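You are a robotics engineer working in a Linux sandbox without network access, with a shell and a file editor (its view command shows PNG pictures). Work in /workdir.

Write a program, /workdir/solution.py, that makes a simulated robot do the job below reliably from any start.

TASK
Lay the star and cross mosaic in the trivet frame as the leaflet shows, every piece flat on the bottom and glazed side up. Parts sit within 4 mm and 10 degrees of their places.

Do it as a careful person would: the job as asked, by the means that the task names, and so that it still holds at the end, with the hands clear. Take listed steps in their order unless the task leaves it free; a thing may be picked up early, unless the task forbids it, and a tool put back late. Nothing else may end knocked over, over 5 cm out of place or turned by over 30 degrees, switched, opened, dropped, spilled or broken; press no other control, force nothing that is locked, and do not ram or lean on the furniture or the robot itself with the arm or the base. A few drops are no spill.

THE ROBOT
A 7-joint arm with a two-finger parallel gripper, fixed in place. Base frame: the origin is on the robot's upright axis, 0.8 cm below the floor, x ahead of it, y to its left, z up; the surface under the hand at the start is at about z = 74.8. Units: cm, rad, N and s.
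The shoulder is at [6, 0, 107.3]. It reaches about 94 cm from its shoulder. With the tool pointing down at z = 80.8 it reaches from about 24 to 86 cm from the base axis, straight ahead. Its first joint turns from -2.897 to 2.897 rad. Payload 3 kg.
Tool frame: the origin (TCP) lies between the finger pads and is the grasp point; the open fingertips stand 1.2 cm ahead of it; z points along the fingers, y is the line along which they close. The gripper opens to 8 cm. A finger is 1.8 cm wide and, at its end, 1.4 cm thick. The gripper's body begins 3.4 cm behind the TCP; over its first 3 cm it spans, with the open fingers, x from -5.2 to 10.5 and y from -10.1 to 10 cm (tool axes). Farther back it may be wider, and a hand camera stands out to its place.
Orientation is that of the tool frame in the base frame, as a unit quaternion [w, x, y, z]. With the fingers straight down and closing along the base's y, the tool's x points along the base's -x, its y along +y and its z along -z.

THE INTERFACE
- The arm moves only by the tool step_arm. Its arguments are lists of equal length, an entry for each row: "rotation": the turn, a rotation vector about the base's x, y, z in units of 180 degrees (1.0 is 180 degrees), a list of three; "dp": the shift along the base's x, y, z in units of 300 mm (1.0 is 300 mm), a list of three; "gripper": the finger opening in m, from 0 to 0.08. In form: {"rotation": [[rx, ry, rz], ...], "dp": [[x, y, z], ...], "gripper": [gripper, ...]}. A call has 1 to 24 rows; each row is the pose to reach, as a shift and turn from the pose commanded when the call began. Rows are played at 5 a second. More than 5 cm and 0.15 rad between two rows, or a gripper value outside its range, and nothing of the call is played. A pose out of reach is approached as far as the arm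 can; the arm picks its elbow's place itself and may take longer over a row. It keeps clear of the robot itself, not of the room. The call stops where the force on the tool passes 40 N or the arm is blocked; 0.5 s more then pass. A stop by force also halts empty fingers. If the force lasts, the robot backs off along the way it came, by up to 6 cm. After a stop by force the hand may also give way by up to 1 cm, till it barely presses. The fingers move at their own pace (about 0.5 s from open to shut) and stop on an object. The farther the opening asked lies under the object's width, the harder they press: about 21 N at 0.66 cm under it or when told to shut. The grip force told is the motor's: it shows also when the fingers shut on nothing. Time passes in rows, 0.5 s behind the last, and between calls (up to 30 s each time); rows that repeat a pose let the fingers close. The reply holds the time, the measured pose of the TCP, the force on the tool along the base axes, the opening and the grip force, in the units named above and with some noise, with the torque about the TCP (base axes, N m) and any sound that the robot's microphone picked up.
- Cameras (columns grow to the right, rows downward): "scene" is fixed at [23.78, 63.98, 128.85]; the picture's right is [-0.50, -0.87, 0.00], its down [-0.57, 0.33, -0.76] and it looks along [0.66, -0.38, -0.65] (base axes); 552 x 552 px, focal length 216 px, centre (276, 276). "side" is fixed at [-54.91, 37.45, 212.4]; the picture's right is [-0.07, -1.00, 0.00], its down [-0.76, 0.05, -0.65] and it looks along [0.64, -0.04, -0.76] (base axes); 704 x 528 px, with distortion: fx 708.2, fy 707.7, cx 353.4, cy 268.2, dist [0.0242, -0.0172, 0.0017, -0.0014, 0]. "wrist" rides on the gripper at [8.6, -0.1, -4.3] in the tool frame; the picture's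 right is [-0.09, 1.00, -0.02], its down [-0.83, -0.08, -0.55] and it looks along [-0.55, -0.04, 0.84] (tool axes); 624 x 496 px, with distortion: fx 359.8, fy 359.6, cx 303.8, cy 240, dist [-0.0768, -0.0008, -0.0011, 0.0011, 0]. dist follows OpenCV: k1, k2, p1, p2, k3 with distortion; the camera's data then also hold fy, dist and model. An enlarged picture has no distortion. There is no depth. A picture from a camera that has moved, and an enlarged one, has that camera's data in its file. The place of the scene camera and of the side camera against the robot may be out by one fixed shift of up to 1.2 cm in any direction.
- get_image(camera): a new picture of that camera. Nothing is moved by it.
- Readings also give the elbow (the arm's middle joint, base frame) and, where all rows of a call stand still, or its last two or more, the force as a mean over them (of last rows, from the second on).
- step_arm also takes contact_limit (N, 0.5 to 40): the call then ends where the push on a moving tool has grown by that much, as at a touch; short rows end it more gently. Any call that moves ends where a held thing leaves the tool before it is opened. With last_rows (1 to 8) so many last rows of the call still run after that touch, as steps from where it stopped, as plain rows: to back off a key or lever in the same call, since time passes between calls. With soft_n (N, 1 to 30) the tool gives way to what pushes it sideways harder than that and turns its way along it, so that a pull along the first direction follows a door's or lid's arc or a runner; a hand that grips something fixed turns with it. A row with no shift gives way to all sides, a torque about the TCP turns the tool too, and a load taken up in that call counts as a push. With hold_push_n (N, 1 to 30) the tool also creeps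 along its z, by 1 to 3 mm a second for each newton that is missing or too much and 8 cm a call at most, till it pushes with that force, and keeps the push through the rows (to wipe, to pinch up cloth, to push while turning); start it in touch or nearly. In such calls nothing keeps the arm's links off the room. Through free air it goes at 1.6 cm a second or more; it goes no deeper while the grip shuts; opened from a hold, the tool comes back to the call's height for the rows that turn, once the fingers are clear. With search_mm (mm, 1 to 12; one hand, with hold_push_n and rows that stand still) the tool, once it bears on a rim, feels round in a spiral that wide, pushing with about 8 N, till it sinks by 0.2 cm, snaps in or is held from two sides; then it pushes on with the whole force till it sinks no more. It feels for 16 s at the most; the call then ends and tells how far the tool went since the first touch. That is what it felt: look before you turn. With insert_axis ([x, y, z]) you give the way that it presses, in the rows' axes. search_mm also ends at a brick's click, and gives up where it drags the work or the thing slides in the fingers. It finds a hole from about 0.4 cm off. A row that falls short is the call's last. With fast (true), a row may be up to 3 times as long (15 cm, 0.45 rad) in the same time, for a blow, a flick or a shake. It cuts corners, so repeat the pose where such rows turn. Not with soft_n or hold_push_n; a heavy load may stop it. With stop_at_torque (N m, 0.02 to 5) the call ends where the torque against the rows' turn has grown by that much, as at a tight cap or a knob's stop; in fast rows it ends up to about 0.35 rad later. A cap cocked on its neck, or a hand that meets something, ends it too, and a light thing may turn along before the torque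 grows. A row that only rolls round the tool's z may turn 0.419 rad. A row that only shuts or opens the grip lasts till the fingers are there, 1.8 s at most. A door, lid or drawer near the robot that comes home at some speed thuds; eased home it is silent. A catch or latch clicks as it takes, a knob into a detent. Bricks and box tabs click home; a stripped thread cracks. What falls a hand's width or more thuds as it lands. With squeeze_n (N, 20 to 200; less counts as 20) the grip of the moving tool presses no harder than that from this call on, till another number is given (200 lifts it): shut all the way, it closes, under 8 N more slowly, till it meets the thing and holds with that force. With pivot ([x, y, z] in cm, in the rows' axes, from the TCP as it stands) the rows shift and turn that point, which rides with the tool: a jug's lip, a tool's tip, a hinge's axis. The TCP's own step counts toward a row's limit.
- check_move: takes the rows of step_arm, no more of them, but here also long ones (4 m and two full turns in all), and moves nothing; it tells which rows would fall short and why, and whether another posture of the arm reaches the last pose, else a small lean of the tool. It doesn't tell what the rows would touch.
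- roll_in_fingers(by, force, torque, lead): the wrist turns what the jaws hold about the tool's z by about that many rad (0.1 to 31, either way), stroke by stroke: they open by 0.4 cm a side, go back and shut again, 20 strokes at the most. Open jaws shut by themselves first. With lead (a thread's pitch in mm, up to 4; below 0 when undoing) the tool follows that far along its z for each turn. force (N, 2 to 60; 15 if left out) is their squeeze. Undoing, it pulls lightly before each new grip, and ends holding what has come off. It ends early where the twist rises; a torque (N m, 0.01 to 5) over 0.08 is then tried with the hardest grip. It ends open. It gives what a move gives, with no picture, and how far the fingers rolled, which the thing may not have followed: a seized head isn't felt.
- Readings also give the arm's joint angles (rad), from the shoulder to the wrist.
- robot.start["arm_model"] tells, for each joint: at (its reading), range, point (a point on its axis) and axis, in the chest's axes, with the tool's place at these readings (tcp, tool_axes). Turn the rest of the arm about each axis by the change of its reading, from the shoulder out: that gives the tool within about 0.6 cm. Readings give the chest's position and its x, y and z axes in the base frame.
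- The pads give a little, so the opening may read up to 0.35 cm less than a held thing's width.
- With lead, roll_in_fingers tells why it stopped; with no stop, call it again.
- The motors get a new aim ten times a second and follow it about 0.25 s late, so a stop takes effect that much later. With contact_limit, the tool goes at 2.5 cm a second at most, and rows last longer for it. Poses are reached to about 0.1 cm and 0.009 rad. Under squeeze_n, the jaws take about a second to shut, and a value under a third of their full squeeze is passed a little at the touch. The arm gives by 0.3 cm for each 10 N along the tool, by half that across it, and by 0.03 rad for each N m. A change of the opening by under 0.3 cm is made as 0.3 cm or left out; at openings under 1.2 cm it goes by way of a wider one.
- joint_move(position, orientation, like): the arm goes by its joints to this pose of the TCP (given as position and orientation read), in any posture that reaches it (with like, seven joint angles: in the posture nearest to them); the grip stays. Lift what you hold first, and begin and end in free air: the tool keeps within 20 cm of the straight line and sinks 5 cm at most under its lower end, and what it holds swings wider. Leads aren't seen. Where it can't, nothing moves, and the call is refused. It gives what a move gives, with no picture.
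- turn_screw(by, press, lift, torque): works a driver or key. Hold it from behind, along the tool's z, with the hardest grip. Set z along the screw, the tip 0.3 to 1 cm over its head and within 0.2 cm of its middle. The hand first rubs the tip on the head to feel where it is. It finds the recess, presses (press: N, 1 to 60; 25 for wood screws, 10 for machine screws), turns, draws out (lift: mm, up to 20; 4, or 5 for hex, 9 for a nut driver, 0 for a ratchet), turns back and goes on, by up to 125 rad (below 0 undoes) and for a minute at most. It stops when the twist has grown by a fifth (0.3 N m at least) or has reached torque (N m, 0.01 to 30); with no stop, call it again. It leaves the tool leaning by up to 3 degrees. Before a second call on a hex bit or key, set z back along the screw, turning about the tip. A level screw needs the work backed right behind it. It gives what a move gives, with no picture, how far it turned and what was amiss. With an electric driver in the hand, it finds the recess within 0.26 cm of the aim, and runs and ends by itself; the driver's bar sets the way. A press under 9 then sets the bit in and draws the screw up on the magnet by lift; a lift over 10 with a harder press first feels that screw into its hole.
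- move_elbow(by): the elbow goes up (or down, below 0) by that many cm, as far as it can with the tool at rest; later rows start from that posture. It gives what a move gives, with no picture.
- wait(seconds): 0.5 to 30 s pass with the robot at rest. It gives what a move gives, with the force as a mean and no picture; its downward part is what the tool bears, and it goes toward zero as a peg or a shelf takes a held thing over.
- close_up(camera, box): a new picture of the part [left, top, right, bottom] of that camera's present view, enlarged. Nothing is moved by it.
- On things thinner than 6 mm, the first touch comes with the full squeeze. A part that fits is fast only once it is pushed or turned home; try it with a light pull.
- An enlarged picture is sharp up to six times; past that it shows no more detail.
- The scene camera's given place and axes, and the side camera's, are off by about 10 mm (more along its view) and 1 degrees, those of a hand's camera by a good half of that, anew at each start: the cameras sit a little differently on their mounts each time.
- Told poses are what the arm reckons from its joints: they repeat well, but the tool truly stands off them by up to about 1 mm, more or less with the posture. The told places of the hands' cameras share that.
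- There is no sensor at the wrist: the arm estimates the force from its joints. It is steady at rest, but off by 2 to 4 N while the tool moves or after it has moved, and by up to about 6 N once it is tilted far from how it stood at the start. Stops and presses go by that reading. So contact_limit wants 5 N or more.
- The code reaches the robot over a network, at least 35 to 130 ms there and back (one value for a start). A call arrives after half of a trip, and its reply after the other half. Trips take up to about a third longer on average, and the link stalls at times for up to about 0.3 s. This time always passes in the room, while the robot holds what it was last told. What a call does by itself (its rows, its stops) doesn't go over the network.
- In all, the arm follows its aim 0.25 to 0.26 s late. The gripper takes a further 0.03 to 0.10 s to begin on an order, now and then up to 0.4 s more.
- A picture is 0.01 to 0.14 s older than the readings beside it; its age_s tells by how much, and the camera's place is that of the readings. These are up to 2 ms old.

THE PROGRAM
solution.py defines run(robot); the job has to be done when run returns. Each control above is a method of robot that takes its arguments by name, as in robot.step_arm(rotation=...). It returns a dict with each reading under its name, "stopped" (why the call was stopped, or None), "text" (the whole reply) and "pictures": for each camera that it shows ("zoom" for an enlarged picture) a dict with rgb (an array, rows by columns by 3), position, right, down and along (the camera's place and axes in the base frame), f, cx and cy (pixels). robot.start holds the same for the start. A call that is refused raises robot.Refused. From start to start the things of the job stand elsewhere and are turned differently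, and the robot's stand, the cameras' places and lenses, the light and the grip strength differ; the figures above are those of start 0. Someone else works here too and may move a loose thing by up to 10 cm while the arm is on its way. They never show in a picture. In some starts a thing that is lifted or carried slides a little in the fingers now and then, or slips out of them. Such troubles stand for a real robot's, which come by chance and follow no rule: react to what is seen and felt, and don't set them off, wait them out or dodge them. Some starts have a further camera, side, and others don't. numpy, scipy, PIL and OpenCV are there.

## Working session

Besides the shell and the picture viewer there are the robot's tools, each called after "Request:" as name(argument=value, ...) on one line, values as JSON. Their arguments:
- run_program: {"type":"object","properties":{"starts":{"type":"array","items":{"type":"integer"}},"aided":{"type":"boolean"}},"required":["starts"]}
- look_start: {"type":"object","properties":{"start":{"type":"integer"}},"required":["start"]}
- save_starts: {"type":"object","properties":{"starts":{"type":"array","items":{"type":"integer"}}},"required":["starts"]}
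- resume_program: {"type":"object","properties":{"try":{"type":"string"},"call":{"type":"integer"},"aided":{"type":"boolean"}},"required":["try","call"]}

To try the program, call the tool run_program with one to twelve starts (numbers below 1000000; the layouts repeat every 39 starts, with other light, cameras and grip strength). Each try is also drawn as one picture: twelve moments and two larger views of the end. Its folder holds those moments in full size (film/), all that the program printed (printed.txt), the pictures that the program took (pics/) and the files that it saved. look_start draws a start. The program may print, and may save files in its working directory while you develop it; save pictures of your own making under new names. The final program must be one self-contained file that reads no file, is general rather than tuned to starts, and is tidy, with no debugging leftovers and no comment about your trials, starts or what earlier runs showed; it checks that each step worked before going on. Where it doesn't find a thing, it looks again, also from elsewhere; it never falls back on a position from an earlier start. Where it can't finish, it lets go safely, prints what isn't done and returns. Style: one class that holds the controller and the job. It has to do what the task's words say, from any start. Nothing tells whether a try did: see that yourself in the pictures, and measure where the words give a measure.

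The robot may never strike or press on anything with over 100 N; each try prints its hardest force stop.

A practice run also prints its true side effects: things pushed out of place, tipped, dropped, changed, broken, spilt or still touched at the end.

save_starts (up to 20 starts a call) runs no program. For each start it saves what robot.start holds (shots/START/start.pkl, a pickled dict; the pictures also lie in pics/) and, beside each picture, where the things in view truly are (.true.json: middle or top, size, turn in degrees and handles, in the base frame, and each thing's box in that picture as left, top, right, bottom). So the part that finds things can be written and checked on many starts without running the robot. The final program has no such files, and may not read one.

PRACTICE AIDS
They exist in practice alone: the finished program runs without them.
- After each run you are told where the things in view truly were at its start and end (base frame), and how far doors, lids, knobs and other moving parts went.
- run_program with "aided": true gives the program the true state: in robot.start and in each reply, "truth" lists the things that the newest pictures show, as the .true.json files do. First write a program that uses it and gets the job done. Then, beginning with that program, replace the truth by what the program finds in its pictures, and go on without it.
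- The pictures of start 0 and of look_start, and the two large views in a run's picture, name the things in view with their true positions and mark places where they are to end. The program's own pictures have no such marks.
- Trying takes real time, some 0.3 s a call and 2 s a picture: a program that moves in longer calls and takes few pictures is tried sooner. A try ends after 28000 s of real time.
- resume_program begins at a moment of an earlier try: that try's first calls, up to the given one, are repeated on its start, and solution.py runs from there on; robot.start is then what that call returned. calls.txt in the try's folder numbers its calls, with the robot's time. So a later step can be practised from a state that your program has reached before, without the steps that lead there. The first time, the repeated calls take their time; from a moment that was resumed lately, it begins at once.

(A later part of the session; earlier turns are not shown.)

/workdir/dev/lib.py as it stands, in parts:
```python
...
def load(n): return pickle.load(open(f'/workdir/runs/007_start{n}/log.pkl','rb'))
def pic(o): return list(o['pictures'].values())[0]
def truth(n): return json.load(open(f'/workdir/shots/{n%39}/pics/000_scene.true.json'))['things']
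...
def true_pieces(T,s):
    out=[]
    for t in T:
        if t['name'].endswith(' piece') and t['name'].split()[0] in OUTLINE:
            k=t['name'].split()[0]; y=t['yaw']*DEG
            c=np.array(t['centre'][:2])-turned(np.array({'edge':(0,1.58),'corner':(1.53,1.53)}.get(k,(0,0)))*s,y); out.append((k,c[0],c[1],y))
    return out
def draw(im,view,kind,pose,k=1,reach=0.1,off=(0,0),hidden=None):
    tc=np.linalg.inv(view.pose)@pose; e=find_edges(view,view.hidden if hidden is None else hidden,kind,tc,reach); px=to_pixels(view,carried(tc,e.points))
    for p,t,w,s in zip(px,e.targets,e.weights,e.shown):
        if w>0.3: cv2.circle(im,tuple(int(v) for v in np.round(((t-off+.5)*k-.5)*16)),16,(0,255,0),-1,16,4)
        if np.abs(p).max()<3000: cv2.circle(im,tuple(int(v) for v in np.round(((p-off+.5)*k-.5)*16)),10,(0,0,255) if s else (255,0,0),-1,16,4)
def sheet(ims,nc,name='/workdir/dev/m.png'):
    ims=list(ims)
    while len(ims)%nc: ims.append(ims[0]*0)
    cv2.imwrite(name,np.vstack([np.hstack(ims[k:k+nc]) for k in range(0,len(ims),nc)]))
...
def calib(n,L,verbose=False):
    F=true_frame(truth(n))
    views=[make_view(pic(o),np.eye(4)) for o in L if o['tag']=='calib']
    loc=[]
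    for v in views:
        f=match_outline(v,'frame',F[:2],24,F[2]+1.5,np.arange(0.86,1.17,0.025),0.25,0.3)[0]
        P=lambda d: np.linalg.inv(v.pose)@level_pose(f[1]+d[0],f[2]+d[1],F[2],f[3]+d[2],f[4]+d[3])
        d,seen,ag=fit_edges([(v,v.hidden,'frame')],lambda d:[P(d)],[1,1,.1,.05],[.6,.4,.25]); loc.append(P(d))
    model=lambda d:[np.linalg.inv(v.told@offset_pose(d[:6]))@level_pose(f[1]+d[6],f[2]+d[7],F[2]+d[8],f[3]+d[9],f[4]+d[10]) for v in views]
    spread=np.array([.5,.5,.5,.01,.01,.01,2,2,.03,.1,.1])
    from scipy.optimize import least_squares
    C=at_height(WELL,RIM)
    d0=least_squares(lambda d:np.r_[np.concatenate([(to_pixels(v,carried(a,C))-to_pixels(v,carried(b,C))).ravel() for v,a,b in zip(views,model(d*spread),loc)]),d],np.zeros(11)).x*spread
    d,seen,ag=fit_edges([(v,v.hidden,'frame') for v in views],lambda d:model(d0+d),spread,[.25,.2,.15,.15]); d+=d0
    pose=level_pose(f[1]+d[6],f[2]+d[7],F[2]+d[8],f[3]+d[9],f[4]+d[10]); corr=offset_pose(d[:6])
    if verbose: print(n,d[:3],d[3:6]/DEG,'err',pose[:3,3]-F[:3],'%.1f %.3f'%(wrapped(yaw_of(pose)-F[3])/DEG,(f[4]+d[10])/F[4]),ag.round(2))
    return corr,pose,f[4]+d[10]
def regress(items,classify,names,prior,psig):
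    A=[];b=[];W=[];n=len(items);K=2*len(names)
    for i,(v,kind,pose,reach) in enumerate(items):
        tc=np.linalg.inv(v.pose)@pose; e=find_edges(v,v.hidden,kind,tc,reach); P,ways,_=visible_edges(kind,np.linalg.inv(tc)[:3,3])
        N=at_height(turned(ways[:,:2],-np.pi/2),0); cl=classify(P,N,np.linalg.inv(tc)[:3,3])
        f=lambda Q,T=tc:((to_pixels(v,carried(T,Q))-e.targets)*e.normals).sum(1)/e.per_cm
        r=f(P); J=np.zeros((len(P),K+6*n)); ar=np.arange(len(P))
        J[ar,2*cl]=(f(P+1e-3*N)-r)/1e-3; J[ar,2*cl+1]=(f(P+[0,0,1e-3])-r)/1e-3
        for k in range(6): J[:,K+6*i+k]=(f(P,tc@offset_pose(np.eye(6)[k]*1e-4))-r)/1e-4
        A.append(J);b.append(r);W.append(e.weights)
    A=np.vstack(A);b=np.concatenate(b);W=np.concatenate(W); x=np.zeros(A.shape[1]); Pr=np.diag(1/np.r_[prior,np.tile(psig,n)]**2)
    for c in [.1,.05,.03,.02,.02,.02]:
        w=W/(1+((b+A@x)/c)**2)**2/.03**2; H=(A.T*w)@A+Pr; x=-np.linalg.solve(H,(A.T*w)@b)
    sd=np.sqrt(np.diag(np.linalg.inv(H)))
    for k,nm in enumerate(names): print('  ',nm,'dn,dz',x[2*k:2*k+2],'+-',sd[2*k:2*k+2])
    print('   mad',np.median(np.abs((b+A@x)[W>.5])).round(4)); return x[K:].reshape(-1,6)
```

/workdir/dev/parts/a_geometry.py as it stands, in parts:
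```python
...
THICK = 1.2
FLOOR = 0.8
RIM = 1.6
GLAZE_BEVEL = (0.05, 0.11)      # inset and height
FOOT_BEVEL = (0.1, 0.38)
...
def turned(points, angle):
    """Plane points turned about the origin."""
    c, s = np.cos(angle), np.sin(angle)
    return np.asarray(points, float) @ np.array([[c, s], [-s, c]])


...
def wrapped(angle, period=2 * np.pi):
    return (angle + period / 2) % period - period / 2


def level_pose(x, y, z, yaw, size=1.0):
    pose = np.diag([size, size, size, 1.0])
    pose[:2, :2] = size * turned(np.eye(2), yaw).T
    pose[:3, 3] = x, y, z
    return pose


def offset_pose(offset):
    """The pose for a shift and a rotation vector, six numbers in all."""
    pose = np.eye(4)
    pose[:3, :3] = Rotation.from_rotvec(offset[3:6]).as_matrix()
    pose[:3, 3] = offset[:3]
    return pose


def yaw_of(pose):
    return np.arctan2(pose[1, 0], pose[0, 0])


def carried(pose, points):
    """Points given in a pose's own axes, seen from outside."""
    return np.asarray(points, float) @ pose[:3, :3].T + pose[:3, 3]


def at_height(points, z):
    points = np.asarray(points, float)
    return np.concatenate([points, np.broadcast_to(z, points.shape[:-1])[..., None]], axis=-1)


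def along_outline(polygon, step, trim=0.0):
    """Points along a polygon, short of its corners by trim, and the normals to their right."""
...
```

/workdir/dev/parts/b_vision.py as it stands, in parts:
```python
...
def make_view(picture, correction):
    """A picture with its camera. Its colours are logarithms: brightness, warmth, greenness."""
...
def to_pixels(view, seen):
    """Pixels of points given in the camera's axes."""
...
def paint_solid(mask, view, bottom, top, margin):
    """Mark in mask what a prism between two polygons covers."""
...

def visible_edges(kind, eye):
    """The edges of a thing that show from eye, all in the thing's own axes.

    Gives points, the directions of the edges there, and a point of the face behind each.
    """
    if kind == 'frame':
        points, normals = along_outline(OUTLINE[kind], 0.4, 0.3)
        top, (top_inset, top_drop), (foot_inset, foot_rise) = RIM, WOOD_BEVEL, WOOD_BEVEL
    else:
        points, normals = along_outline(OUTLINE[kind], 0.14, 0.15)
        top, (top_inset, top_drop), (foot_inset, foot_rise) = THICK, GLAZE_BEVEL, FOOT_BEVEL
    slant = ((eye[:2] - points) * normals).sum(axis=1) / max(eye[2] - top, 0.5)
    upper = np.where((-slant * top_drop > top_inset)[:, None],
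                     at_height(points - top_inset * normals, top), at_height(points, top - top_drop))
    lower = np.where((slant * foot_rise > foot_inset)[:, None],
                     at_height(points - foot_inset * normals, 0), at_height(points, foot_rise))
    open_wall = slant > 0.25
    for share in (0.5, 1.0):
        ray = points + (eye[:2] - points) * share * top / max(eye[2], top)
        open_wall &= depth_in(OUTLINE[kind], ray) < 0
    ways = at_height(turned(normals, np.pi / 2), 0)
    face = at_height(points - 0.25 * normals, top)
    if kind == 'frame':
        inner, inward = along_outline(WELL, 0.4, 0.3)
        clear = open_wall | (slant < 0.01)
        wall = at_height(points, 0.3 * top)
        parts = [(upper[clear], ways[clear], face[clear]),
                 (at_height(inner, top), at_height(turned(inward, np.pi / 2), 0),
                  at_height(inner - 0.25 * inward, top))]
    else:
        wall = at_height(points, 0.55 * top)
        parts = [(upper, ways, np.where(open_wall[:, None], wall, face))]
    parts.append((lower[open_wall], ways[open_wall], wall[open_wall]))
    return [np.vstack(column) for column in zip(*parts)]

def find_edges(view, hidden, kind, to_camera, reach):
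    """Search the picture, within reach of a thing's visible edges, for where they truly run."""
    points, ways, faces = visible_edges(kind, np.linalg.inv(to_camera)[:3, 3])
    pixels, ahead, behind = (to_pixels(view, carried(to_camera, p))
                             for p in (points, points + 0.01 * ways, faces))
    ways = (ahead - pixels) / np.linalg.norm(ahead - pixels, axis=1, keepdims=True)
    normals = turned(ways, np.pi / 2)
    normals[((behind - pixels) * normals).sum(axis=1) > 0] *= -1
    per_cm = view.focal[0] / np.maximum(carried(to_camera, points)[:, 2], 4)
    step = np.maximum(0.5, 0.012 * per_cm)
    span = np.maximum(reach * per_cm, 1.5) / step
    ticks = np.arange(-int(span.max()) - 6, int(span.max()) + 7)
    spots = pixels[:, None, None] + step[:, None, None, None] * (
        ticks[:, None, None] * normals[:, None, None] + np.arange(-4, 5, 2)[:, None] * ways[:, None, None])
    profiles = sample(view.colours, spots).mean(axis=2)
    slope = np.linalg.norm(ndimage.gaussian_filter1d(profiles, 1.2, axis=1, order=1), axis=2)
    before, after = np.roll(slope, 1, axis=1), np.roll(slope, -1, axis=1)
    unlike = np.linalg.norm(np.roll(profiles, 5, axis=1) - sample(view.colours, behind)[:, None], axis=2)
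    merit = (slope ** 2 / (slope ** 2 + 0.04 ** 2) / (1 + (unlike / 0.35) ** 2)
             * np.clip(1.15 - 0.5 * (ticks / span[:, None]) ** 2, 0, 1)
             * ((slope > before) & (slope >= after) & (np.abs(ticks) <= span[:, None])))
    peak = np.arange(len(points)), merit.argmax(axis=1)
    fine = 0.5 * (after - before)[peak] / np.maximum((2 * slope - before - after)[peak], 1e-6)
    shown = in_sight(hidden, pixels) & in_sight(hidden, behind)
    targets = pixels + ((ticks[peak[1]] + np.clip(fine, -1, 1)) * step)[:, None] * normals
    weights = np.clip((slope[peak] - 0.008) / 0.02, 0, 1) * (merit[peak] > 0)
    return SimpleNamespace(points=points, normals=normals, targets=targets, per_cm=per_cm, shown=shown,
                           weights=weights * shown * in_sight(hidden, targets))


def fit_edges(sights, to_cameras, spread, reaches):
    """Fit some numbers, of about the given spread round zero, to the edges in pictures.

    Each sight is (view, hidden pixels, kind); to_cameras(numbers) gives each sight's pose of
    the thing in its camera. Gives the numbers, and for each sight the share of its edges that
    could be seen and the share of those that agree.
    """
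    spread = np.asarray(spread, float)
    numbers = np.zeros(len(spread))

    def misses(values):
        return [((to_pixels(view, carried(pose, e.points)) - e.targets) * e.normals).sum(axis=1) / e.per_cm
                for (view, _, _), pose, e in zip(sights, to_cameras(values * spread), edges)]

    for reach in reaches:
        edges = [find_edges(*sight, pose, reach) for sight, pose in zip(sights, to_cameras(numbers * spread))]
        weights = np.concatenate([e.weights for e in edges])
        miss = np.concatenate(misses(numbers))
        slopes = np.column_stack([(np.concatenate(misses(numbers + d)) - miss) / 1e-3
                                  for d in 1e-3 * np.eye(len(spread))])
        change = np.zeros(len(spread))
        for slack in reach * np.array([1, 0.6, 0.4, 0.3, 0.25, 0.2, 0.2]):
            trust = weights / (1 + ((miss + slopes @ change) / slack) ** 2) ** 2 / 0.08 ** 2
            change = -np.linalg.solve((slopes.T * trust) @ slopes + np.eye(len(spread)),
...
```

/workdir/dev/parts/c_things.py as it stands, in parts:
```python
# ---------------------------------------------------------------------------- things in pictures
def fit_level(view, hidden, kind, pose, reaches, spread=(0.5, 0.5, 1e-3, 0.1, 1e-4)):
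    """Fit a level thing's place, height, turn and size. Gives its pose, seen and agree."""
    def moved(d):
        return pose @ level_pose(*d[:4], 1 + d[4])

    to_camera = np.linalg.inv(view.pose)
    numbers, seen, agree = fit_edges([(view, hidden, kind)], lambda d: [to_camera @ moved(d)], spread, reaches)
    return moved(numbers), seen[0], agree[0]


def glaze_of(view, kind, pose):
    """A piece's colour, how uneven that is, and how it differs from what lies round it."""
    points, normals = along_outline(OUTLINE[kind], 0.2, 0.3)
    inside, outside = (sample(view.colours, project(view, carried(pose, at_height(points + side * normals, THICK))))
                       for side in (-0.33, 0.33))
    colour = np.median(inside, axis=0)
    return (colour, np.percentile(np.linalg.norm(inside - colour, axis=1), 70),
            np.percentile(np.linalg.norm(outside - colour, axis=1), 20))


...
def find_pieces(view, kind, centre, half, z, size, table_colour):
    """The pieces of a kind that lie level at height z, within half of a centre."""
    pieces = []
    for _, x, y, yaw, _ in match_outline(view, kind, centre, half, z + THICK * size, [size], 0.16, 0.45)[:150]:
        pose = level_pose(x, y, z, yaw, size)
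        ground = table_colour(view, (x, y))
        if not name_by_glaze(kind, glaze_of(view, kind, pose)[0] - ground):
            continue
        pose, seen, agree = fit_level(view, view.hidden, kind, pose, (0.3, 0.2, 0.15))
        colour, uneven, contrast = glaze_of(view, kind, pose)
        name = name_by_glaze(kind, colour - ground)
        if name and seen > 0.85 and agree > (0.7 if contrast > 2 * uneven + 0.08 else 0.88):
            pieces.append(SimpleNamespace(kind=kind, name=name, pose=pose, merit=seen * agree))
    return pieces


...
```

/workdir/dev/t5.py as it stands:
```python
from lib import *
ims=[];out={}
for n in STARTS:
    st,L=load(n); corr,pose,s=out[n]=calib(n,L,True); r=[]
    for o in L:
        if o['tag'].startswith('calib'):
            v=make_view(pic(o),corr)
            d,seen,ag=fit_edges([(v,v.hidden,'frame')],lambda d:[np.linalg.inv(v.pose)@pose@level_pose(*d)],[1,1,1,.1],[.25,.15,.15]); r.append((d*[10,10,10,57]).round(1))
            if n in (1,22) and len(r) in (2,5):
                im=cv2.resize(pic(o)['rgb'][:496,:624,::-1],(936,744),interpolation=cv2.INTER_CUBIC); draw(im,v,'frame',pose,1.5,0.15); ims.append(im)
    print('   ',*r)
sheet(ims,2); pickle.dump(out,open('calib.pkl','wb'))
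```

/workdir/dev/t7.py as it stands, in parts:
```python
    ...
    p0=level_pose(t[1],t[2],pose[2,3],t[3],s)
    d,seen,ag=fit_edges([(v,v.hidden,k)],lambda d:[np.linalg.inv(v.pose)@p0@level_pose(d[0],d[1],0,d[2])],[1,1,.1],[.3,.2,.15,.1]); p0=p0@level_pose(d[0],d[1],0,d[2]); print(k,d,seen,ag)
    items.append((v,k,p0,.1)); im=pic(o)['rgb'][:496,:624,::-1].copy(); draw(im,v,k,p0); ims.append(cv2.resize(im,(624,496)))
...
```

View /workdir/dev/m.png

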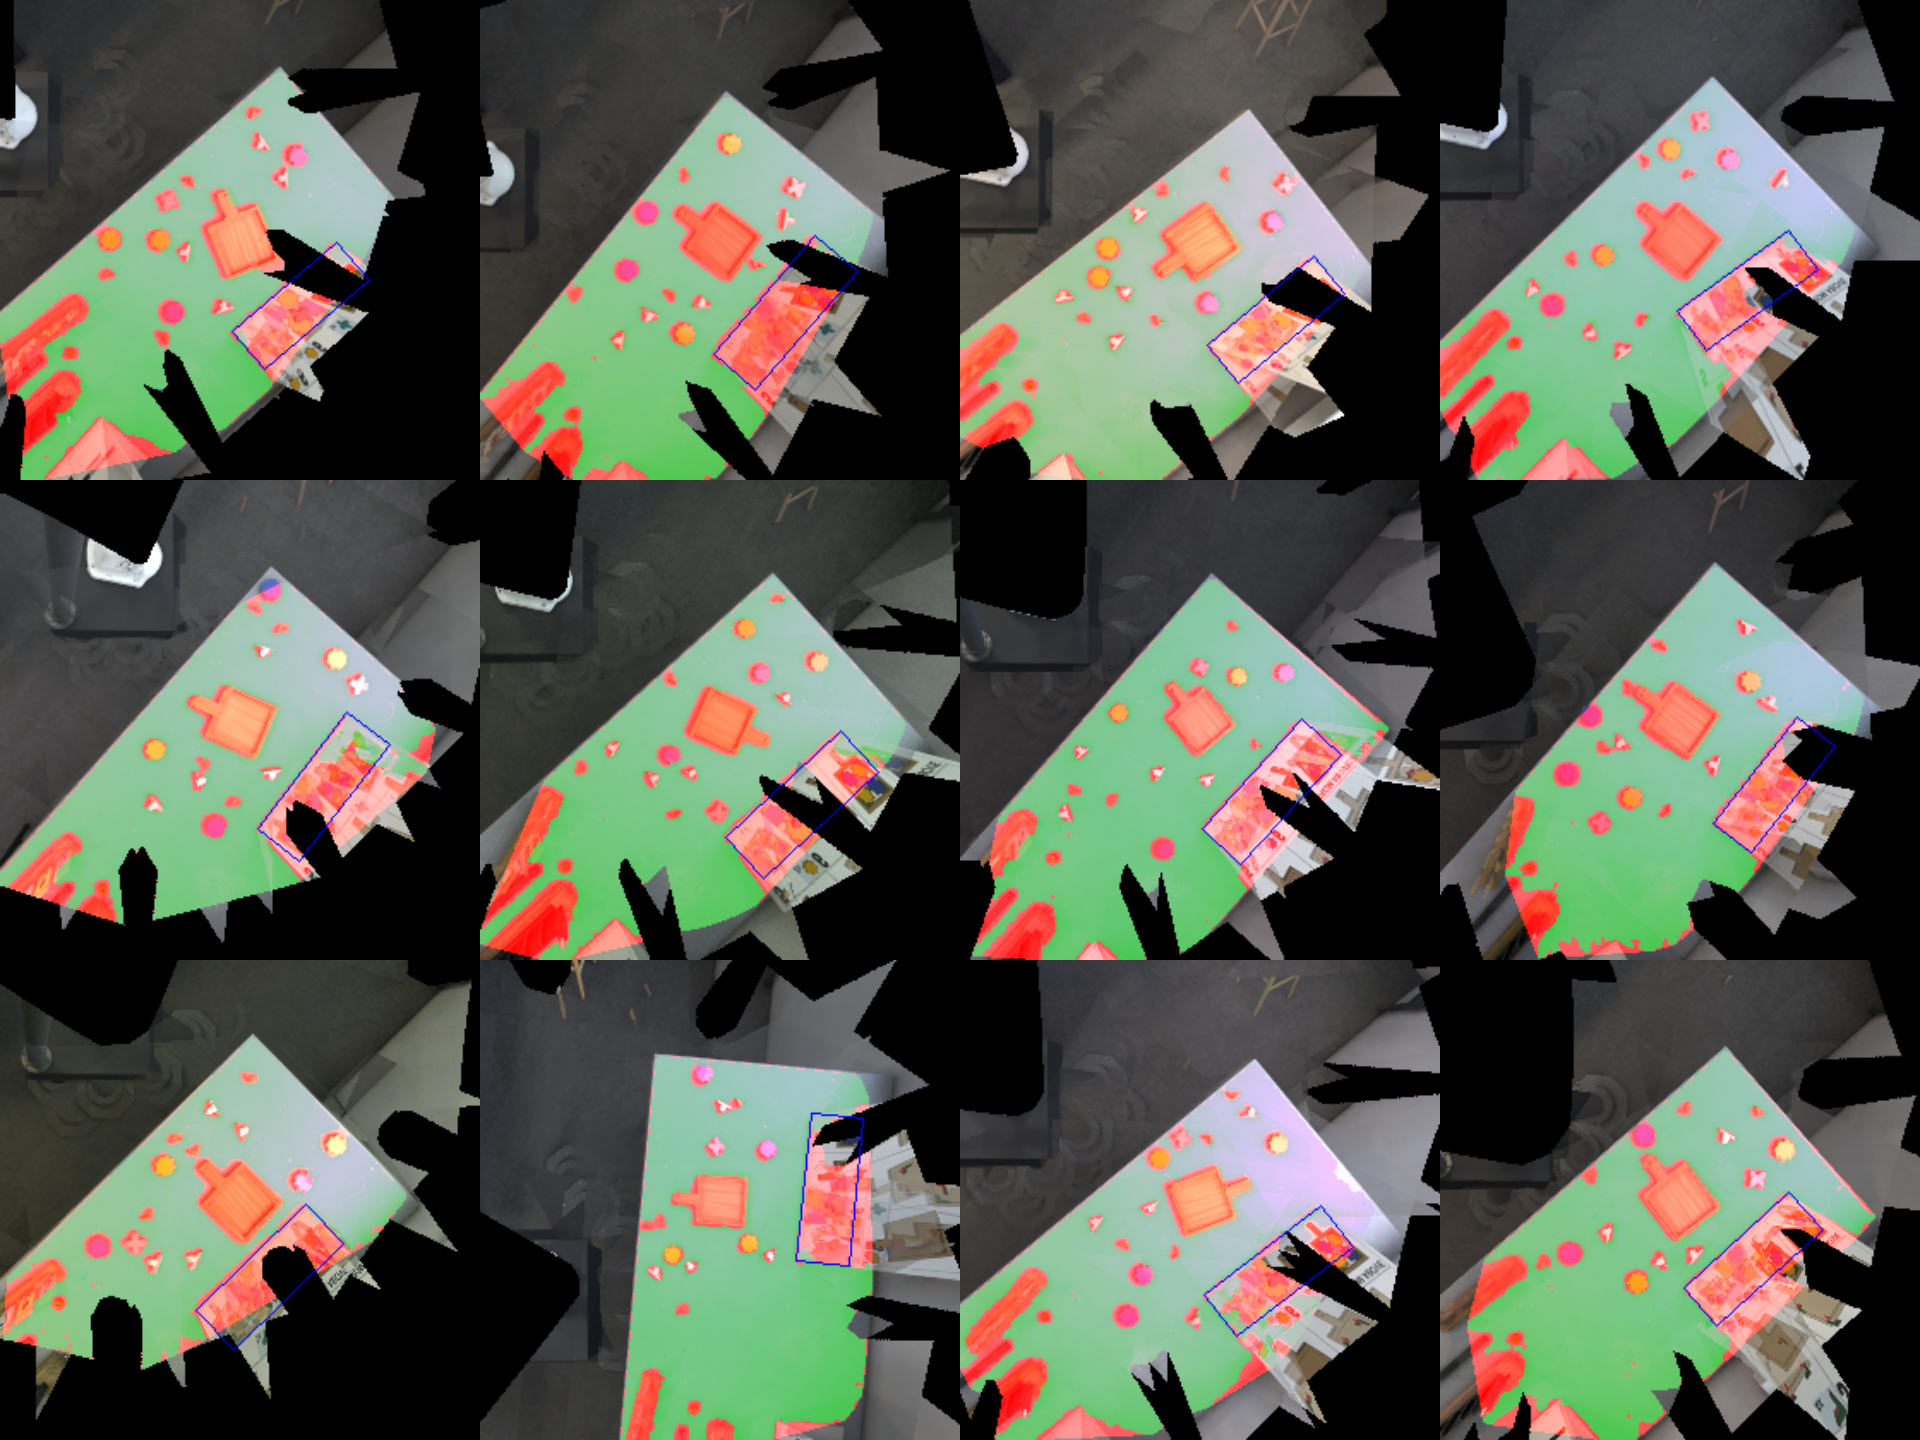

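```bash
cd /workdir/dev; python - <<'E'
p='parts/b_vision.py'; s=open(p).read()
s=s.replace('''def visible_edges(kind, eye):
    """The edges of a thing that show from eye, all in the thing's own axes.

    Gives points, the directions of the edges there, and a point of the face behind each.
    """''','''def visible_edges(kind, eye, walls):
    """The edges of a thing that show from eye, in its own axes; without walls, its top's alone.

    Gives points, the directions of the edges there, and a point of the face behind each.
    """''')
s=s.replace("open_wall = slant > 0.25\n","open_wall = (slant > 0.25) & walls\n")
s=s.replace("def find_edges(view, hidden, kind, to_camera, reach):","def find_edges(sight, to_camera, reach):")
s=s.replace("    points, ways, faces = visible_edges(kind, np.linalg.inv(to_camera)[:3, 3])","    view, hidden = sight.view, sight.hidden\n    points, ways, faces = visible_edges(sight.kind, np.linalg.inv(to_camera)[:3, 3], sight.walls)")
s=s.replace('''    Each sight is (view, hidden pixels, kind); to_cameras(numbers) gives each sight's pose of
    the thing in its camera. Gives the numbers, and for each sight the share of its edges that
    could be seen and the share of those that agree.''','''    to_cameras(numbers) gives the thing's pose in the camera of each sight. Gives the numbers,
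    and for each sight the share of its edges that could be seen and of those that agree.''')
s=s.replace('''        return [((to_pixels(view, carried(pose, e.points)) - e.targets) * e.normals).sum(axis=1) / e.per_cm
                for (view, _, _), pose, e in zip(sights, to_cameras(values * spread), edges)]''','''        return [((to_pixels(s.view, carried(pose, e.points)) - e.targets) * e.normals).sum(axis=1) / e.per_cm
                for s, pose, e in zip(sights, to_cameras(values * spread), edges)]''')
s=s.replace("find_edges(*sight, pose, reach)","find_edges(sight, pose, reach)")
s=s.replace('''def visible_edges(''','''def sight_of(view, kind, covers=(), walls=True):
    """A thing of some kind in a view, partly covered by the pieces given as (kind, pose)."""
    hidden = view.hidden.copy()
    for cover, pose in covers:
        paint_solid(hidden, view, *(carried(pose, at_height(OUTLINE[cover], z)) for z in (0, THICK)), 3)
    return SimpleNamespace(view=view, kind=kind, hidden=hidden, walls=walls)


def visible_edges(''')
open(p,'w').write(s)
p='parts/c_things.py'; s=open(p).read()
a=s.index('def fit_level'); b=s.index('def glaze_of')
s=s[:a]+'''def fit_pose(sights, pose, spread, reaches):
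    """Fit a thing's pose, free by spread along and about its own axes. Gives pose, seen and agree."""
    to_cameras = [np.linalg.inv(sight.view.pose) @ pose for sight in sights]
    offset, seen, agree = fit_edges(sights, lambda d: [p @ offset_pose(d) for p in to_cameras], spread, reaches)
    return pose @ offset_pose(offset), seen.mean(), agree.mean()


'''+s[b:]
s=s.replace("fit_level(view, view.hidden, kind, pose, (0.3, 0.2, 0.15))","fit_pose([sight_of(view, kind)], pose, SLIDING, (0.3, 0.2, 0.15))")
s=s.replace("things in pictures\n","things in pictures\nSLIDING = (0.5, 0.5, 0, 0, 0, 0.1)\n\n\n")
s=s.replace("pose=pose, merit=seen * agree))","pose=pose, vivid=abs(colour[1] - ground[1] - 0.08)))")
open(p,'w').write(s)
p='lib.py'; s=open(p).read()
s=s.replace("(v,v.hidden,'frame')","sight_of(v,'frame')").replace("e=find_edges(view,view.hidden if hidden is None else hidden,kind,tc,reach)","e=find_edges(sight or sight_of(view,kind),tc,reach)").replace("hidden=None","sight=None").replace("find_edges(v,v.hidden,kind,tc,reach)","find_edges(sight_of(v,kind),tc,reach)").replace("visible_edges(kind,np.linalg.inv(tc)[:3,3])","visible_edges(kind,np.linalg.inv(tc)[:3,3],True)")
open(p,'w').write(s)
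E
cat > parts/d_hand.py <<'E'
# ---------------------------------------------------------------------------- the hand
SHOULDER = np.array([6.0, 0.0, 107.3])
FINGERTIP = 1.24
FINGER_HALF_WIDTH = 0.9
FINGER_THICK = 1.45
# The rail, the box at its back, the camera and the wrist, as boxes in the tool's axes.
HAND = np.array([[(-2.6, -10.4, -12.5), (2.6, 10.4, -3.4)], [(-5.3, -2.0, -9.0), (0.0, 2.0, -3.4)],
                 [(0.0, -2.8, -10.0), (11.6, 2.8, -3.2)], [(-7.5, -8.0, -30.0), (6.0, 8.0, -10.0)]])


def azimuth(point):
    return np.arctan2(point[1] - SHOULDER[1], point[0] - SHOULDER[0])


def round_shoulder(radius, angle):
    return SHOULDER[:2] + turned([radius, 0], angle)


def tool_pose(stance):
    """At yaw 0 the hand's camera is on the robot's side; a lean above 0 lowers it."""
    return level_pose(*stance[:4]) @ offset_pose([0, 0, 0, 0, np.pi - stance[4], 0])


def stance_of(pose):
    """The stance nearest to a tool pose, its yaw counted from the middle of the wrist's range."""
    yaw = np.arctan2(-pose[0, 1], pose[1, 1])
    middle = azimuth(pose[:3, 3]) + 45 * DEG
    lean = np.arctan2(pose[:2, 2] @ turned([1, 0], yaw), -pose[2, 2])
    return np.array([*pose[:3, 3], middle + wrapped(yaw - middle), lean])


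def raised(stance, by):
    return stance + [0, 0, by, 0, 0]


def read_pose(reading):
    pose = np.eye(4)
    pose[:3, :3] = Rotation.from_quat(np.roll(reading['orientation'], -1)).as_matrix()
    pose[:3, 3] = reading['position']
    return pose


def strain(stance):
    """A cost for coming near the end of the arm's reach or of the wrist's range; 100 beyond."""
    pointing = tool_pose(stance)[:3, 2]
    flange = stance[:3] - 20.7 * pointing - SHOULDER
    stretch = np.hypot(flange @ pointing, np.linalg.norm(np.cross(flange, pointing)) - 8.8)
    twist = abs(stance[3] - azimuth(stance) - 45 * DEG) / DEG
    beyond = stretch > 71.2 or twist > 156 or np.linalg.norm(stance[:2]) < 30
    return 100 * beyond + max(stretch - 69.5, 0) + max(twist - 140, 0) / 10


def room(boxes, stance, points):
    """The least distance from points to boxes that ride on the tool; below 0 inside."""
    seen = carried(np.linalg.inv(tool_pose(stance)), points)[:, None]
    beyond = np.maximum(boxes[:, 0] - seen, seen - boxes[:, 1])
    distances = np.linalg.norm(np.maximum(beyond, 0), axis=2) + np.minimum(beyond.max(axis=2), 0)
    return distances.min(initial=99)


def crowding(distance, wanted, least):
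    """A cost for having less room than wanted; 100 more under the least."""
    return 100 * (distance < least) + 8 * max((wanted - distance) / (wanted - least), 0) ** 2


def finger_boxes(narrow, wide):
    """The space that the fingers sweep between two openings."""
    inner, outer = narrow / 2, wide / 2 + FINGER_THICK
    return np.array([[(-FINGER_HALF_WIDTH, low, -3.4), (FINGER_HALF_WIDTH, high, FINGERTIP)]
                     for low, high in ((inner, outer), (-outer, -inner))])


def grips_of(kind, size):
    """The ways to hold a piece by the upper half of its walls: its pose in the tool, width, cost."""
    leg, clear = (JOINT + ARM) / 2, ARM + (FINGER_HALF_WIDTH + 0.22) / size
    places = {'corner': [(clear, leg, 0, 0), (leg, clear, 90, 0), (clear, leg, 180, 5), (leg, clear, 270, 5)],
              'edge': [(0, clear, 90, 0), (0, clear, 270, 3),
                       (0, (JOINT + TIP) / 2, 0, 0.5), (0, (JOINT + TIP) / 2, 180, 0.5)],
              'star': [(0, 0, 22.5 + 45 * k, 0) for k in range(8)],
              'cross': [(0, 0, 45 + 90 * k, 0) for k in range(4)]}[kind]
    outline = along_outline(OUTLINE[kind], 0.02)[0]
    grips = []
    for (x, y, yaw, cost), lean in itertools.product(places, np.array([0, 10, -10, -20, -28, -35]) * DEG):
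        along, across = size * turned(outline - (x, y), -yaw * DEG).T
        height = max(THICK * size - 0.55, 0.2 + FINGER_HALF_WIDTH * abs(np.sin(lean)))
        tool = tool_pose([x * size, y * size, height, yaw * DEG, lean]) @ level_pose(0, 0, -FINGERTIP, 0)
        grips.append(SimpleNamespace(held=np.linalg.inv(tool) @ level_pose(0, 0, 0, 0, size),
                                     width=np.ptp(across[np.abs(along) < FINGER_HALF_WIDTH]),
                                     cost=cost + 4 * abs(lean) + 25 * lean ** 2))
    return grips


def paint_fingers(view, tool, gap):
    for side in (-1, 1):
        tip, root = (carried(tool, [(x * half, side * (gap / 2 + y * thick), z)
                                    for x, y in ((-1, 0), (1, 0), (1, 1), (-1, 1))])
                     for half, thick, z in ((FINGER_HALF_WIDTH, FINGER_THICK, FINGERTIP), (1.1, 3.0, -3.6)))
        paint_solid(view.hidden, view, tip, root, round(view.focal[0] / 100))


E
cat > t14.py <<'E'
from lib import *
C=pickle.load(open('calib.pkl','rb')); corr,F,s=C[0]
L=pickle.load(open('../runs/006_start0/log.pkl','rb')); ims=[]; laid=[]
for i in range(3,45,6):
    k=L[i]['tag'].split()[0].rstrip('2'); print(L[i]['tag'])
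    for j in (1,2,3):
        o=L[i+j]; v=make_view(pic(o),corr); T=read_pose(o['arm']); paint_fingers(v,T,o['arm']['finger_gap'])
        if j==1:
            t=min((t for t in true_pieces(truth(0),s) if t[0]==k),key=lambda t:np.hypot(*(T[:2,3]-t[1:3]))); H=np.linalg.inv(T)@level_pose(t[1],t[2],F[2,3],t[3],s)
        S=sight_of(v,k); M=np.linalg.inv(v.pose)@T
        d,seen,ag=fit_edges([S],lambda d:[M@offset_pose(d)@H],[.2,.1,.1,.01,.05,.02],[.3,.2,.15,.1,.1])
        print('   hand mm',(d[:3]*10).round(1),(d[3:]/DEG).round(1),seen.round(2),ag.round(2))
    P=T@offset_pose(d)@H; SF=sight_of(v,'frame',[(k,P)]+laid)
    F2,seen,ag=fit_pose([SF],F,[.1,.1,.05,.001,.001,.005],[.25,.15,.1]); print('   frame',((F2-F)[:3,3]*10).round(1),round((yaw_of(F2)-yaw_of(F))/DEG,2),round(seen,2),round(ag,2))
    im=pic(o)['rgb'][:,:,::-1].copy(); im[cv2.Canny(v.hidden,1,2)>0]=255; draw(im,v,k,P); draw(im,v,'frame',F2,sight=SF); ims.append(im)
    P=P.copy(); P[2,3]=F[2,3]+FLOOR*s; laid.append((k,P))
sheet(ims[:3]+ims[4:],3)
E
python t14.py
```

```text
corner open
   hand mm [-0.1  0.  -0. ] [-0.  -0.2  0. ] [0.11] [0.67]
   hand mm [ 0.2 -0.   0.1] [-0.  -0.2 -0. ] [0.11] [0.78]
   hand mm [ 0.4 -0.1  0.1] [ 0.  -0.1 -0. ] [0.09] [1.]
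   frame [ 0.6 -0.9 -0.5] -0.07 0.38 0.75
corner2 open
   hand mm [ 0.6 -0.1  0.4] [ 0.  -1.4 -0.1] [0.5] [1.]
   hand mm [ 0.3 -0.1  0.3] [ 0.  -0.8  0. ] [0.5] [1.]
   hand mm [ 0.8 -0.   0.3] [ 0.  -0.3 -0.1] [0.5] [1.]
   frame [ 0.4 -0.8 -0.3] 0.11 0.3 0.63
edge open
   hand mm [ 0.3 -0.2  0.6] [ 0.  -0.9  0. ] [0.54] [0.9]
   hand mm [ 0.4 -0.1  0.8] [ 0.  -0.5 -0.1] [0.54] [0.99]
   hand mm [ 0.3 -0.   0.8] [-0.  -0.6  0.1] [0.54] [0.97]
   frame [-0.   0.2 -1.2] 0.06 0.52 0.75
edge2 open
   hand mm [ 0.4 -0.5  1. ] [ 0.   0.5 -0. ] [0.74] [0.96]
   hand mm [-0.1 -0.5  0.7] [0.  0.4 0.1] [0.74] [0.97]
   hand mm [ 0.3 -0.2  0.6] [-0.  -0.  -0.2] [0.71] [0.99]
   frame [ 0.1  0.  -0.1] -0.03 0.34 0.84
star open
   hand mm [0.2 0.  1.6] [ 0.   0.7 -0.1] [0.77] [0.98]
   hand mm [0.1 0.1 1.5] [ 0.   0.7 -0.1] [0.78] [1.]
   hand mm [0.6 0.1 1.2] [ 0.   0.4 -0.2] [0.77] [0.94]
   frame [-0.1 -0.1 -0. ] 0.0 0.23 0.41
star2 open
   hand mm [-0.8 -0.1  1.6] [-0.   0.5  0.4] [0.94] [0.99]
   hand mm [-0.8 -0.4  1.3] [-0.   0.3  0.5] [0.93] [0.99]
   hand mm [-0.4 -0.3  1.5] [-0.1  0.5  0.6] [0.94] [0.99]
   frame [-0.3 -0.7 -0.4] -0.08 0.25 0.76
cross open
   hand mm [ 0.3 -0.3  1. ] [ 0.   0.5 -0.1] [0.77] [0.87]
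   hand mm [ 0.  -0.2  0.9] [ 0.1  0.4 -0.1] [0.76] [0.8]
   hand mm [ 0.3 -0.1  0.8] [ 0.1  0.5 -0.2] [0.76] [0.9]
   frame [ 0.8  0.4 -0.1] 0.0 0.35 0.73
```

View /workdir/dev/m.png

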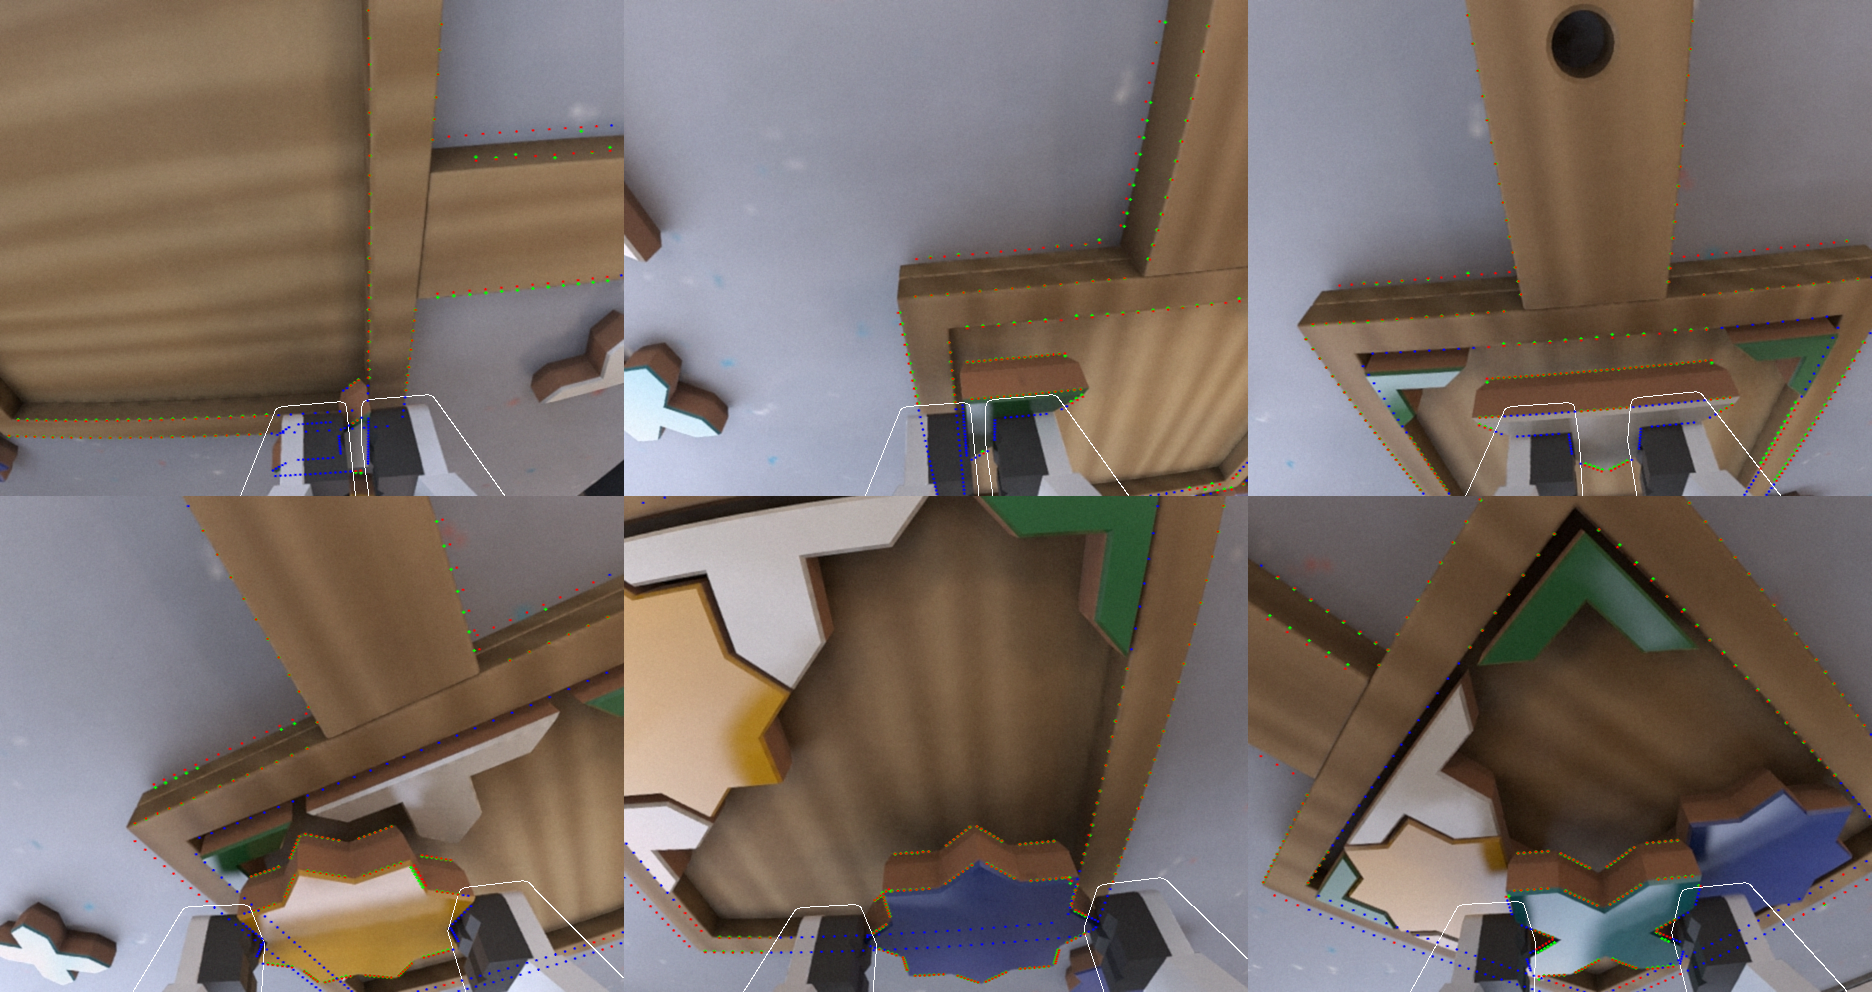

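```bash
cd /workdir/dev; python - <<'E'
p='parts/a_geometry.py'; s=open(p).read()
s=s.replace("FLOOR = 0.8\nRIM = 1.6\n","FEET, FLOOR, RIM = 0.3, 0.8, 1.6\n")
open(p,'w').write(s)
p='parts/b_vision.py'; s=open(p).read()
s=s.replace("top, (top_inset, top_drop), (foot_inset, foot_rise) = RIM,","foot, top, (top_inset, top_drop), (foot_inset, foot_rise) = FEET, RIM,").replace("        top, (top_inset, top_drop), (foot_inset, foot_rise) = THICK,","        foot, top, (top_inset, top_drop), (foot_inset, foot_rise) = 0, THICK,")
s=s.replace("at_height(points - foot_inset * normals, 0), at_height(points, foot_rise))","at_height(points - foot_inset * normals, foot), at_height(points, foot + foot_rise))").replace("wall = at_height(points, 0.3 * top)","wall = at_height(points, 0.4 * top)")
open(p,'w').write(s)
p='parts/d_hand.py'; s=open(p).read()
s=s.replace("def paint_fingers(view, tool, gap):\n",'def paint_fingers(view, tool, gap, length):\n    """Mark in a view what the fingers hide, down to this length ahead of the TCP."""\n').replace("(FINGER_HALF_WIDTH, FINGER_THICK, FINGERTIP)","(FINGER_HALF_WIDTH, FINGER_THICK, length)")
open(p,'w').write(s)
E
sed -i "s/o\['arm'\]\['finger_gap'\])/o['arm']['finger_gap'],.55)/" t14.py; sed -i "s/(v,v.hidden,'frame')/sight_of(v,'frame')/" t5.py; python t5.py; sed -i "s/(v,v.hidden,k)/sight_of(v,k)/" t7.py; python t7.py | head -10; python t14.py
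```

```text
1 [ 0.283  0.354 -0.546] [-0.738 -0.195  0.368] err [ 0.026 -0.134 -0.024] 0.1 0.997 [1.   1.   1.   0.96]
    [-0.3  0.1  0.5  0. ] [-0.   0.   0.1  0. ] [ 0.   0.  -0.1 -0. ] [ 0.  -0.  -0.2 -0. ] [-0.  -0.  -0.1 -0.1]
3 [0.374 0.27  0.572] [-0.055 -0.246  0.043] err [ 0.021  0.099 -0.023] 0.5 0.992 [0.99 1.   1.   1.  ]
    [ 0.1  0.  -0.1  0. ] [-0.  0.  0.  0.] [ 0.4 -0.2  0.3 -0. ] [-0.  -0.   0.1 -0.1] [ 0.  -0.1  0.3 -0.1]
5 [-0.141  0.149  0.244] [-0.368  0.118  0.021] err [ 0.011  0.081 -0.029] 0.9 1.000 [1.   1.   1.   0.97]
    [-0.  -0.1 -0.1  0.1] [0.  0.  0.1 0. ] [ 0.   0.2  0.1 -0. ] [ 0.1  0.1 -0.3 -0. ] [ 0.1  0.1 -0.2 -0. ]
7 [ 0.387 -0.409  0.683] [0.469 0.537 0.475] err [ 0.043 -0.102 -0.066] 0.6 1.000 [0.99 1.   1.   1.  ]
    [-0.1  0.3  0.3  0. ] [-0.1 -0.1  0.  -0. ] [ 0.2  0.  -0.1 -0.1] [-0.2 -0.1 -0.2 -0. ] [-0.2 -0.   0.1  0. ]
12 [ 0.494 -0.041  0.503] [ 0.118 -0.34  -0.046] err [-0.099  0.037 -0.007] 0.0 1.004 [1.   1.   1.   0.99]
    [-0.2 -0.1 -0.5  0.2] [ 0.1  0.  -0.1 -0. ] [-0.  -0.   0.6 -0. ] [0.1 0.  0.1 0. ] [0.1 0.  0.1 0. ]
20 [0.025 0.293 0.048] [ 0.055 -0.241  0.159] err [ 0.033 -0.089  0.049] -0.6 0.994 [1.   1.   0.99 1.  ]
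    [ 0.   0.2  0.  -0. ] [-0.1 -0.1 -0.   0. ] [ 0.2  0.  -0.1  0. ] [-0.1 -0.1 -0.  -0. ] [-0.1 -0.2 -0.  -0. ]
22 [-0.383  0.153 -0.877] [-0.068  0.129  0.028] err [ 0.038  0.114 -0.048] -0.2 1.002 [1. 1. 1. 1.]
    [0.1 0.1 0.2 0. ] [-0.  -0.  -0.1  0. ] [ 0.1  0.   0.  -0. ] [-0.1 -0.  -0.1 -0. ] [-0.1 -0.1 -0.1 -0. ]
28 [ 0.097 -0.775 -0.371] [ 0.126 -0.261 -0.414] err [ 0.02  -0.072 -0.055] -0.1 0.995 [1. 1. 1. 1.]
    [ 0.1  0.  -0.2  0. ] [-0.  -0.   0.1  0. ] [ 0.2 -0.   0.3  0. ] [-0.  -0.1 -0.3 -0. ] [-0.  -0.2 -0.2 -0. ]
29 [ 0.33  -0.319 -0.083] [-0.228  0.34  -0.174] err [ 0.062 -0.019  0.014] 0.7 0.994 [1. 1. 1. 1.]
    [-0.  -0.1 -0.1 -0. ] [0.  0.2 0.2 0. ] [0.1 0.  0.2 0.1] [ 0.1  0.  -0.1 -0. ] [ 0.1  0.   0.1 -0. ]
31 [-0.183  0.238  1.042] [-0.562  0.608 -0.314] err [-0.045 -0.079 -0.029] -0.6 1.007 [1. 1. 1. 1.]
    [-0.   0.  -0.1  0. ] [ 0.  -0.1  0.4 -0.1] [ 0.2  0.1  0.  -0.1] [ 0.  -0.1 -0.1  0. ] [-0.1 -0.1 -0.1 -0. ]
36 [0.278 0.294 0.317] [ 0.055  0.158 -0.12 ] err [-0.034  0.019 -0.017] 0.1 1.004 [0.99 1.   1.   1.  ]
    [-0.  -0.2 -0.1 -0. ] [ 0. -0.  0.  0.] [-0.2 -0.1  0.  -0. ] [0.  0.1 0.1 0. ] [0.  0.1 0.2 0. ]
37 [ 0.391 -0.016 -1.012] [ 0.085  0.679 -0.239] err [ 0.1   -0.023  0.019] 0.2 1.008 [1.   1.   1.   0.97]
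    [-0.3 -0.   0.2  0. ] [-0.   0.1  0.   0. ] [-0.  0. -0.  0.] [ 0.  0. -0. -0.] [-0.  -0.1 -0.  -0. ]
   top dn,dz [0. 0.] +- [0. 0.]
   foot dn,dz [-0.025 -0.162] +- [0.019 0.065]
   inner facing dn,dz [-0.006 -0.043] +- [0.001 0.003]
   inner near dn,dz [-0.    -0.072] +- [0.003 0.011]
   htop dn,dz [-0.     0.011] +- [0.001 0.004]
   hfoot dn,dz [-0.018 -0.08 ] +- [0.01  0.022]
   endtop dn,dz [ 0.018 -0.004] +- [0.006 0.009]
   endfoot dn,dz [-0. -0.] +- [0.3 0.3]
   mad 0.0063
0 [-0.289 -0.596  0.479] [-0.242 -0.609  0.604] err [ 0.02  -0.084 -0.065] -0.6 0.986 [1.   0.99 0.93 1.  ]
corner open
   hand mm [0.1 0.2 0. ] [-0.  -0.2  0. ] [0.2] [0.88]
   hand mm [0.3 0.2 0.2] [-0.  -0.2  0. ] [0.2] [0.88]
   hand mm [ 0.4 -0.1  0.1] [ 0.  0. -0.] [0.21] [0.82]
   frame [-0.2 -0.5 -0.4] -0.23 0.4 0.79
corner2 open
   hand mm [0.6 0.5 0.4] [ 0.  -1.4  0. ] [0.78] [0.89]
   hand mm [ 0.2 -0.1  0.4] [ 0.  -0.7 -0. ] [0.78] [0.87]
   hand mm [0.8 0.5 0.3] [ 0.  -0.4  0. ] [0.78] [0.82]
   frame [ 0.3 -1.  -0.4] 0.13 0.33 0.82
edge open
   hand mm [ 0.2 -0.1  0.7] [ 0.  -1.1 -0. ] [0.75] [0.94]
   hand mm [ 0.3 -0.   0.9] [ 0.  -0.5 -0. ] [0.75] [0.99]
   hand mm [ 0.1 -0.   0.9] [-0.  -0.7  0.1] [0.75] [0.98]
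   frame [-0.2 -0.3 -1.3] 0.01 0.52 0.86
edge2 open
   hand mm [ 0.1 -0.5  1.1] [0.1 0.5 0.1] [1.] [0.95]
   hand mm [-0.4 -0.5  0.8] [0.  0.4 0.1] [0.99] [0.95]
   hand mm [ 0.2 -0.3  0.7] [-0.   0.1  0. ] [0.85] [0.91]
   frame [ 0.3  0.4 -0.1] -0.04 0.28 0.74
star open
   hand mm [0.1 0.  1.7] [ 0.1  0.7 -0.2] [1.] [0.89]
   hand mm [0.1 0.1 1.5] [ 0.   0.8 -0.2] [1.] [0.9]
   hand mm [0.4 0.1 1.3] [ 0.1  0.4 -0.2] [1.] [0.86]
   frame [-0.2 -0.3 -0. ] -0.02 0.24 0.67
star2 open
   hand mm [-0.9 -0.1  1.7] [-0.   0.5  0.4] [1.] [0.99]
   hand mm [-0.9 -0.4  1.4] [-0.   0.3  0.5] [1.] [0.99]
   hand mm [-0.5 -0.3  1.5] [-0.1  0.5  0.6] [1.] [0.99]
   frame [-0.2 -0.7 -0.4] -0.09 0.27 0.75
cross open
   hand mm [-0.  -0.3  1.2] [ 0.1  0.5 -0.1] [0.92] [0.88]
   hand mm [-0.4 -0.2  1.1] [ 0.1  0.3 -0.2] [0.92] [0.82]
   hand mm [ 0.1 -0.1  1. ] [ 0.1  0.4 -0.2] [0.91] [0.86]
   frame [ 0.8  0.5 -0.1] -0.01 0.35 0.67
```

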